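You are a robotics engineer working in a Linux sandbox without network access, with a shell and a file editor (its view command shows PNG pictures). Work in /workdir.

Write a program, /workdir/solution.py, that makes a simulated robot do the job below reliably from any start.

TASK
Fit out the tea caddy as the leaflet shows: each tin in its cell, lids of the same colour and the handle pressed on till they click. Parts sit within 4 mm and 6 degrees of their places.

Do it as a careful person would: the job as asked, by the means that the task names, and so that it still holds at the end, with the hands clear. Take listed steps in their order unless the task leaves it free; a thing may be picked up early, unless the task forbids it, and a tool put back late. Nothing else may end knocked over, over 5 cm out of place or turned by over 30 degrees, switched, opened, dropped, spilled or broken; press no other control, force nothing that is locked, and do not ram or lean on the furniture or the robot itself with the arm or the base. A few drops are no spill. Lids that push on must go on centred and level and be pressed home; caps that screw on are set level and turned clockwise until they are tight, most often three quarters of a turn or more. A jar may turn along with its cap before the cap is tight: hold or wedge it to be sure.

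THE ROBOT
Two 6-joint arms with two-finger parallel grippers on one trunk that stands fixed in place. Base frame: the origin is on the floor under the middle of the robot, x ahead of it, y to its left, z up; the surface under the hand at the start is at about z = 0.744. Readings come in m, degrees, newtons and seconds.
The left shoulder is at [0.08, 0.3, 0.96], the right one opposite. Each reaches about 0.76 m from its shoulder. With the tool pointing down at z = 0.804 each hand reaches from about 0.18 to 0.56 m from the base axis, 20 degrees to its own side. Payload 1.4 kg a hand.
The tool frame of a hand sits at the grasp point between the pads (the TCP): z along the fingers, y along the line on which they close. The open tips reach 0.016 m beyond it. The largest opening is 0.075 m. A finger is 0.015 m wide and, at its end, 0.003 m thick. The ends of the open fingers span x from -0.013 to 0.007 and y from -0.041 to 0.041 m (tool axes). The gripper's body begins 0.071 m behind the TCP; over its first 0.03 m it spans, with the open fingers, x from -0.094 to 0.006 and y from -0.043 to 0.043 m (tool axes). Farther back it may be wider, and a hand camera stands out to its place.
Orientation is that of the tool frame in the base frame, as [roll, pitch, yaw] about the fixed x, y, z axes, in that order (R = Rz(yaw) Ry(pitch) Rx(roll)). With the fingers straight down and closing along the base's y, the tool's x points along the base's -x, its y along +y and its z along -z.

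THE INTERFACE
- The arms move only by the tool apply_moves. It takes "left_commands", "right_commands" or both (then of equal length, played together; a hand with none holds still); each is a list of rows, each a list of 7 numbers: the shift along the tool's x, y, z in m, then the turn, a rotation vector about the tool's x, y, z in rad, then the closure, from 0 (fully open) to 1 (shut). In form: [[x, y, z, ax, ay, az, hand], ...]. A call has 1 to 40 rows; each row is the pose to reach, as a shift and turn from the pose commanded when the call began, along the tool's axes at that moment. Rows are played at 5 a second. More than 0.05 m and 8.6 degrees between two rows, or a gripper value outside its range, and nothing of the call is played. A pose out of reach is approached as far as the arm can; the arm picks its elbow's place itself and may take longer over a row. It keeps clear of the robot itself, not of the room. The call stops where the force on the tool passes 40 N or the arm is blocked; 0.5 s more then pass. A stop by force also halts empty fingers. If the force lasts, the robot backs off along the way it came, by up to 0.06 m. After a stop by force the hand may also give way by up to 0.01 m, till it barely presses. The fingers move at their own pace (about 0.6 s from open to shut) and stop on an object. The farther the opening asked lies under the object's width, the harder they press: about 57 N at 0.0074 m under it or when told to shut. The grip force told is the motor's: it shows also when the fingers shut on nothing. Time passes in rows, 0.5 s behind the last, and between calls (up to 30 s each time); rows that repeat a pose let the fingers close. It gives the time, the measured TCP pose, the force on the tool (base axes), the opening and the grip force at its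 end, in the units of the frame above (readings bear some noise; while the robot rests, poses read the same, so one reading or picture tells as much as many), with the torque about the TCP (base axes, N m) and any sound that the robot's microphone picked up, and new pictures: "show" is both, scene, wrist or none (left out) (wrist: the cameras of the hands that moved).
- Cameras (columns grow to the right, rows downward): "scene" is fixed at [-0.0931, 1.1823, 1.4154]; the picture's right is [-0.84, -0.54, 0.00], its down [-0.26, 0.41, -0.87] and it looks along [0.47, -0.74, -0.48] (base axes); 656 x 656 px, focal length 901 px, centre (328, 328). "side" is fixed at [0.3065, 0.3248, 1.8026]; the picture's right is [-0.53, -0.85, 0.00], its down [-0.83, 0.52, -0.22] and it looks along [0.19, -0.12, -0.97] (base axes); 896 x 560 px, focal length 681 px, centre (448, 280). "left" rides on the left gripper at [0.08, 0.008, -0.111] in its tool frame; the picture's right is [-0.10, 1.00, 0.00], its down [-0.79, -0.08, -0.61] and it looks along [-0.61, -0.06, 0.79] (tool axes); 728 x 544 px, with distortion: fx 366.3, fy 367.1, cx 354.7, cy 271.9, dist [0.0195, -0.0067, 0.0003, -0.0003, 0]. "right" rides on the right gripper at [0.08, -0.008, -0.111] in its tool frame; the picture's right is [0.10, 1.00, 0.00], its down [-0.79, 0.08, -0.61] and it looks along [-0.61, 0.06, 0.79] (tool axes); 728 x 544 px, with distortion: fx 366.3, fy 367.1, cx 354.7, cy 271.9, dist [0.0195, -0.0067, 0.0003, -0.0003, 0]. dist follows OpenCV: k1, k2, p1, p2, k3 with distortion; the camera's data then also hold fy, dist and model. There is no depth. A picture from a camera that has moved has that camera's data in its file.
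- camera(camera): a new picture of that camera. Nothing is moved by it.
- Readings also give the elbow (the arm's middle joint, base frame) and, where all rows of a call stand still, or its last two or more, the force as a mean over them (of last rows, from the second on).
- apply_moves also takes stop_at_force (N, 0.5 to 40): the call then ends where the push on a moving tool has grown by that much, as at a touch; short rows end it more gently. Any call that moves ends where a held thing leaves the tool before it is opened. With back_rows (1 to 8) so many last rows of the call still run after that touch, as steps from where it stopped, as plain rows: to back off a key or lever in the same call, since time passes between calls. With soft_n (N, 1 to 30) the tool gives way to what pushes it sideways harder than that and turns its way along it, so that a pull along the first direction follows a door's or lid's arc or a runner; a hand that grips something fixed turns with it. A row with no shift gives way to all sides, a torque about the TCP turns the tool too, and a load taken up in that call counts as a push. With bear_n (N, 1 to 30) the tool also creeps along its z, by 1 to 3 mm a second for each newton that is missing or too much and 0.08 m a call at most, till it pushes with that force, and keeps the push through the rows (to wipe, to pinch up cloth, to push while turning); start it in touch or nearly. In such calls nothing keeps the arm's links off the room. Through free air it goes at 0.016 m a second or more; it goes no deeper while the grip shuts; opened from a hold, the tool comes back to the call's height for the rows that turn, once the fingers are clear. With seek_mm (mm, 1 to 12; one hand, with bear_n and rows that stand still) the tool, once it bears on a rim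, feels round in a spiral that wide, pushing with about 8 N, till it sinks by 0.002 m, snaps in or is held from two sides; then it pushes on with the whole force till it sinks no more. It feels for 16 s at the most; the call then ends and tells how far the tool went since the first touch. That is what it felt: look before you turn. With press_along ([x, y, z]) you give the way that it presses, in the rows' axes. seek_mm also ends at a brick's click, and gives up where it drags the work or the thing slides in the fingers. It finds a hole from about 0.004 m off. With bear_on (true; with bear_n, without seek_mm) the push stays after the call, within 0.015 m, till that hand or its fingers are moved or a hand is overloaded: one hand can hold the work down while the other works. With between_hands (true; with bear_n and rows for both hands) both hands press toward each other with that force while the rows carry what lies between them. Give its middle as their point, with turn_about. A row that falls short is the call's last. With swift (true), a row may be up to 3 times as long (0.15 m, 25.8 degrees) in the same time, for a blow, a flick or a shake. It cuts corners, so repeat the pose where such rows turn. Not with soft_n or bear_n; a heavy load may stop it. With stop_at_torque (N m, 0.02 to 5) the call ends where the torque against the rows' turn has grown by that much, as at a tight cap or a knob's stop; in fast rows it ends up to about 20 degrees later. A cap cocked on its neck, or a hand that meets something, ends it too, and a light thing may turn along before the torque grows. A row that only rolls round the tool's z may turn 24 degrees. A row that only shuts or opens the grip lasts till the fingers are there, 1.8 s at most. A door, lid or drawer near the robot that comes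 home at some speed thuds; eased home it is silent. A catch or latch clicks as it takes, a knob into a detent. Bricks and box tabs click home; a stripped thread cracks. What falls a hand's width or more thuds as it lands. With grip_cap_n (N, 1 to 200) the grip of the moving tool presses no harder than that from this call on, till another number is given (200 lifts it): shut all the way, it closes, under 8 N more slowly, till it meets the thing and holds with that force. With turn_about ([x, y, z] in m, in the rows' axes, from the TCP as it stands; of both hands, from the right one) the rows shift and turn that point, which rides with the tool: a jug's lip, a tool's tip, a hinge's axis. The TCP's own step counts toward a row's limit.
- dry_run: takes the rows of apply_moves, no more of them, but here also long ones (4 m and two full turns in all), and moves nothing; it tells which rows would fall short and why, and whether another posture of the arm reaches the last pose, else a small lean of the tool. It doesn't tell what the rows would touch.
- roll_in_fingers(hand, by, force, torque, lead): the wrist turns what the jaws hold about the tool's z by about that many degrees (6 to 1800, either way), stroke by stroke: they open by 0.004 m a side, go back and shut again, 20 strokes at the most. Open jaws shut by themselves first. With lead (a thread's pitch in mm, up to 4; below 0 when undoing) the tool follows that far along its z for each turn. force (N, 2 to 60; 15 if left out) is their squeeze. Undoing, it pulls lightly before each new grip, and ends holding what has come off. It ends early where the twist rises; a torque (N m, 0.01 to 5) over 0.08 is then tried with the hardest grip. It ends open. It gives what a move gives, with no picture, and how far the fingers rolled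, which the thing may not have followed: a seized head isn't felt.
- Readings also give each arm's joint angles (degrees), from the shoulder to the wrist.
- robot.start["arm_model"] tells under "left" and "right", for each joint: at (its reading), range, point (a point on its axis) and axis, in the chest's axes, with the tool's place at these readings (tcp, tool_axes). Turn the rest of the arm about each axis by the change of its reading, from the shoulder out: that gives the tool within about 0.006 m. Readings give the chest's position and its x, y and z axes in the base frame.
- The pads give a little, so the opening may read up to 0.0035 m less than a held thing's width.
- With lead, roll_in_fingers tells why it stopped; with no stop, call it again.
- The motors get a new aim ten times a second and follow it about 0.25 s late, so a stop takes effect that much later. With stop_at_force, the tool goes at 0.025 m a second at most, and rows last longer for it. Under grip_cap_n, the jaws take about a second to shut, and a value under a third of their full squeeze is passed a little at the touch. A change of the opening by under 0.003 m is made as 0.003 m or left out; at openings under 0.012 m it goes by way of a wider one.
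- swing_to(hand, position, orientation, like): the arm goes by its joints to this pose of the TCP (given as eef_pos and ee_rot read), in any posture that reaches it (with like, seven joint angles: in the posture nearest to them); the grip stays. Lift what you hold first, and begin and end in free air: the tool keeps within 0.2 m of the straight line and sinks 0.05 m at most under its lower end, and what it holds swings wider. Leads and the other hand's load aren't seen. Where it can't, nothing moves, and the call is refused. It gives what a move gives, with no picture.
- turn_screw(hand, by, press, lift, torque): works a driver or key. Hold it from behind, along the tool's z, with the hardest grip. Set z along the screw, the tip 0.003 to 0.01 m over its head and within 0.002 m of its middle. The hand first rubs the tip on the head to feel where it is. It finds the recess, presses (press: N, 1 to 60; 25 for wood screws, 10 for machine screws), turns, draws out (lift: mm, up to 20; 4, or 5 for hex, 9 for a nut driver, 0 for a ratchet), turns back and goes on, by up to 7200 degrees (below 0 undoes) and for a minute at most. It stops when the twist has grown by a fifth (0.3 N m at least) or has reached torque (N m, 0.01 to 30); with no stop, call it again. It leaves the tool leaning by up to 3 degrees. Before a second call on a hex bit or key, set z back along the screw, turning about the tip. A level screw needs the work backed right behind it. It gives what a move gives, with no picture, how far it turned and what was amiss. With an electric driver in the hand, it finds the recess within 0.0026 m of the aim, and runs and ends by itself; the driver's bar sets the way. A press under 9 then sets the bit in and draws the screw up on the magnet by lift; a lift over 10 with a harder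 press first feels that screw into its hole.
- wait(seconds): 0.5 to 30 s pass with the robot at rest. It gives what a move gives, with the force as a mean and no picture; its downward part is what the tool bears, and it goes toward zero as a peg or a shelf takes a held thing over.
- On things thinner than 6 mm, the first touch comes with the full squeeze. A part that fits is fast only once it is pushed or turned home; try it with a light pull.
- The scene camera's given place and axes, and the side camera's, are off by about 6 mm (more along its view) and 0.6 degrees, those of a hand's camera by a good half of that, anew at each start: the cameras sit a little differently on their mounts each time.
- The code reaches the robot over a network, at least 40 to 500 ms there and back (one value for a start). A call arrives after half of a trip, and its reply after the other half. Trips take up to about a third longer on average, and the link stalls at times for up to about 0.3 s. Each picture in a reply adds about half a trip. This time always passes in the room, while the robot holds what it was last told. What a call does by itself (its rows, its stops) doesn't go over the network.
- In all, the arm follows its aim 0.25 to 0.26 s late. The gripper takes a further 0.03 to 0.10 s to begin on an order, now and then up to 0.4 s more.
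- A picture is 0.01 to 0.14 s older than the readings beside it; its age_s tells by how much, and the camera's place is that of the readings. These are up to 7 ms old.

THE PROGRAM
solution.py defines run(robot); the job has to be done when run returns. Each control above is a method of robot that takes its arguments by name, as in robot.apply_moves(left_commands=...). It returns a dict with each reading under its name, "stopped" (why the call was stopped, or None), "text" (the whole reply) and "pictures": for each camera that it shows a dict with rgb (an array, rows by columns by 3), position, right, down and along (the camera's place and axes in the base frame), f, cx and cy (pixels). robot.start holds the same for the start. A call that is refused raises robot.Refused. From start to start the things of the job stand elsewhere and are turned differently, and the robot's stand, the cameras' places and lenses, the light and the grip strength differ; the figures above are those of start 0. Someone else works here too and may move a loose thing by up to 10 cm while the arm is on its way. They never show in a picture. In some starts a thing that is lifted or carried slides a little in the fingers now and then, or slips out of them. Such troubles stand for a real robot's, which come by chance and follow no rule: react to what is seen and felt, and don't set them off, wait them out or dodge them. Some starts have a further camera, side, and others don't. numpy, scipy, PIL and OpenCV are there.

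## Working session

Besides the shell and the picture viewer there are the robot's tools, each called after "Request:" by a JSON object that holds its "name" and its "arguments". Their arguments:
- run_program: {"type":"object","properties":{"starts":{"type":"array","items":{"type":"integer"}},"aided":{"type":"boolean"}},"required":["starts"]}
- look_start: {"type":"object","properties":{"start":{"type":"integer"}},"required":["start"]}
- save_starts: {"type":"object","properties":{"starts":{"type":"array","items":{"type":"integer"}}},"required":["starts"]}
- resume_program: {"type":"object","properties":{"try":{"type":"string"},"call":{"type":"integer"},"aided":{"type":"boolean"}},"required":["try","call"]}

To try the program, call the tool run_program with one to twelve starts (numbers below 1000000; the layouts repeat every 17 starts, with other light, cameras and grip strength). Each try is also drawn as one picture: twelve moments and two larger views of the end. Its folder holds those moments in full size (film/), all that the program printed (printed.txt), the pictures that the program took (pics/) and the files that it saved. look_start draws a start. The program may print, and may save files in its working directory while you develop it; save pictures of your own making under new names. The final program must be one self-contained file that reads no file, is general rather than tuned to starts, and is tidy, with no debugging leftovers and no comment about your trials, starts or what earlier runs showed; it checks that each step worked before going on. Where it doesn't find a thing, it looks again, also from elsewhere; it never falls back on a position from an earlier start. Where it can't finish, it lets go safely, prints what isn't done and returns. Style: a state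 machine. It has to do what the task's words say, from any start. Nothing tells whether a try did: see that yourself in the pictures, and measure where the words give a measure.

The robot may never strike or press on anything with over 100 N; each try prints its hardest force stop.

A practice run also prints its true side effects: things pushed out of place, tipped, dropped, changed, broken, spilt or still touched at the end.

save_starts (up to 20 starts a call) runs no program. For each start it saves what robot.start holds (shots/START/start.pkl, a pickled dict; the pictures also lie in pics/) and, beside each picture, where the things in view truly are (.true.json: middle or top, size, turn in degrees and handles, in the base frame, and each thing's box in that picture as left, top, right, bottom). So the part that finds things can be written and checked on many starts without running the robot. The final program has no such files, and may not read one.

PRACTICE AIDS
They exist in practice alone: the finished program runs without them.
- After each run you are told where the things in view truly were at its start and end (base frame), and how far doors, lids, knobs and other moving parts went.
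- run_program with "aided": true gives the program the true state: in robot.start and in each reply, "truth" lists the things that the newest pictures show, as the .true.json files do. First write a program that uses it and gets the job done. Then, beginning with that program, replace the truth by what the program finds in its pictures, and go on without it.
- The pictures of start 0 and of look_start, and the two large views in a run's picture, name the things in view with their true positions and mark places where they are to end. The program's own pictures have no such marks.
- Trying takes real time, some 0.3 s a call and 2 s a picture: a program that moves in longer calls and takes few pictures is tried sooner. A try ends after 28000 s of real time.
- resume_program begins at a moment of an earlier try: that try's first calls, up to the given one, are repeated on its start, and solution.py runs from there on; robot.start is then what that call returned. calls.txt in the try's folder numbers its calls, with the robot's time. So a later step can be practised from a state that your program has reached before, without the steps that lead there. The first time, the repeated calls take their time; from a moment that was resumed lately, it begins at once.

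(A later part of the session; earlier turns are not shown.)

View /workdir/v/b.png

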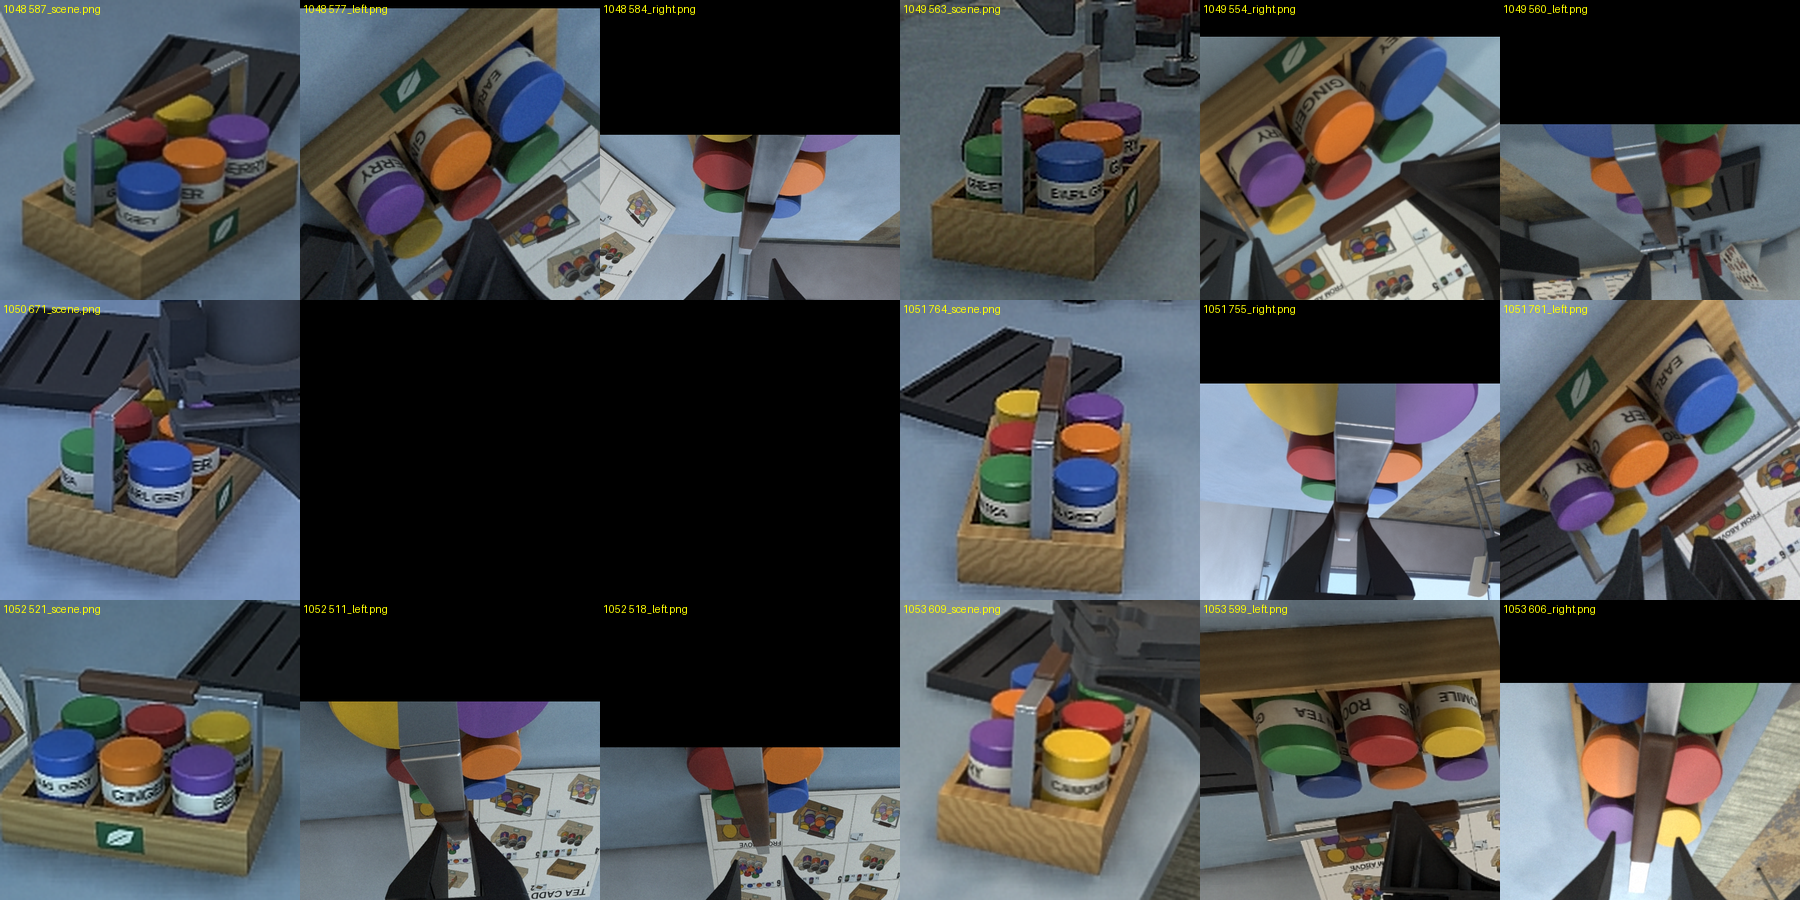

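View /workdir/v/a.png

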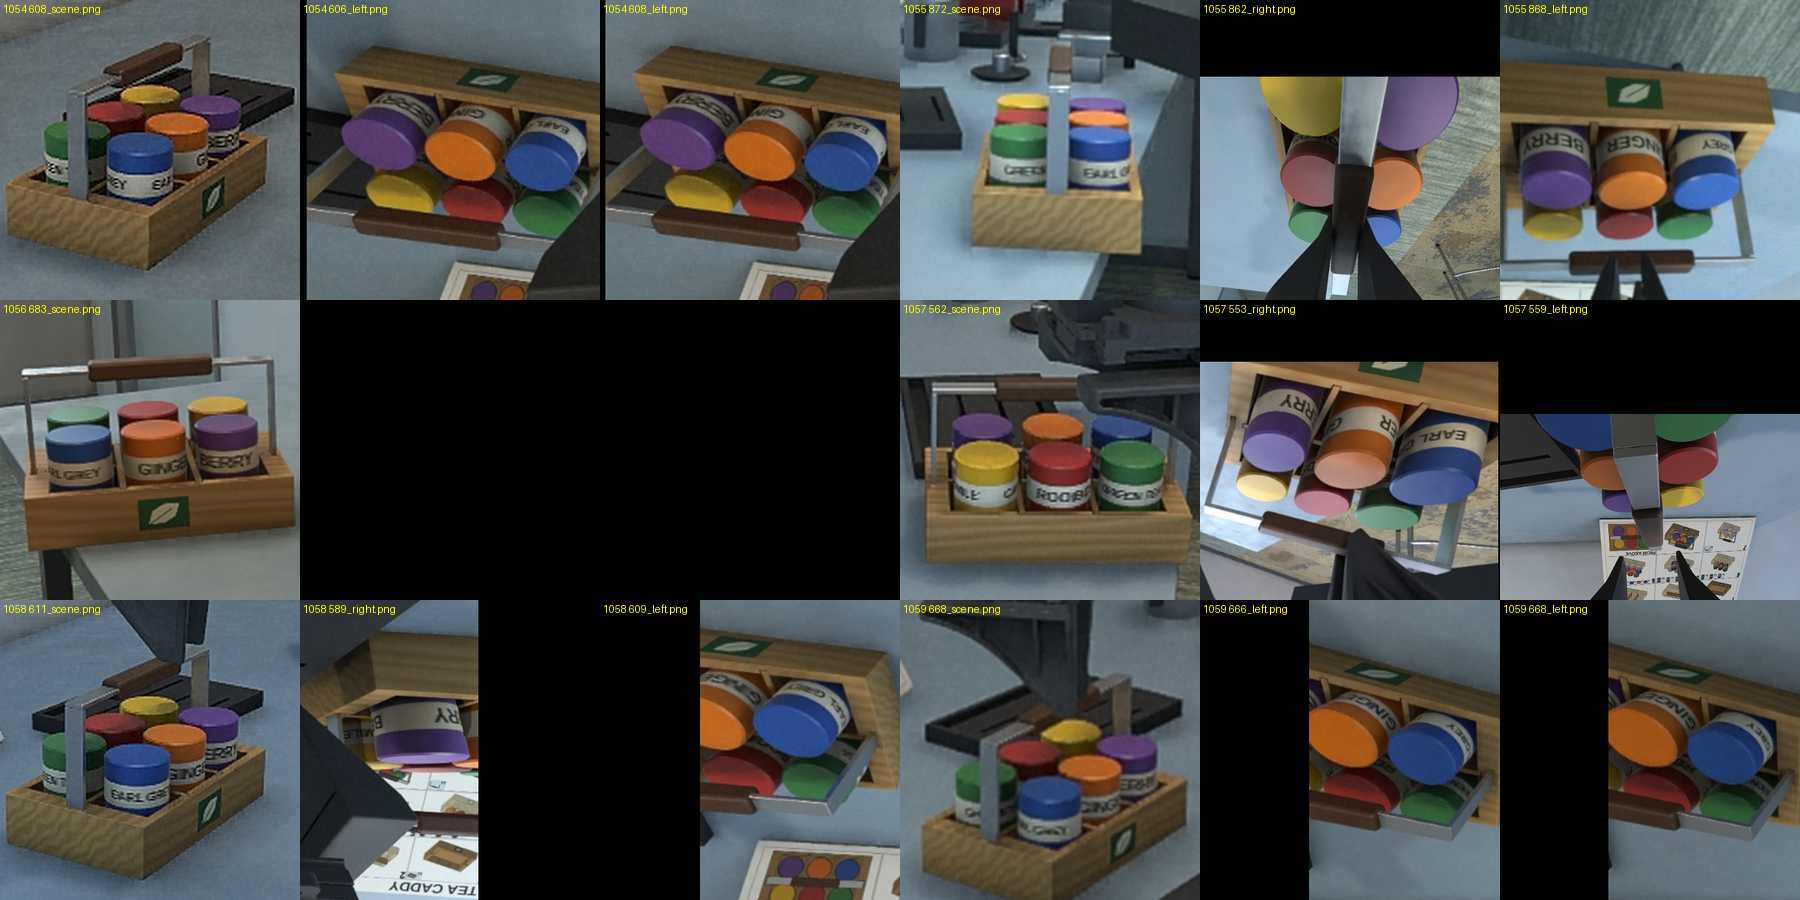

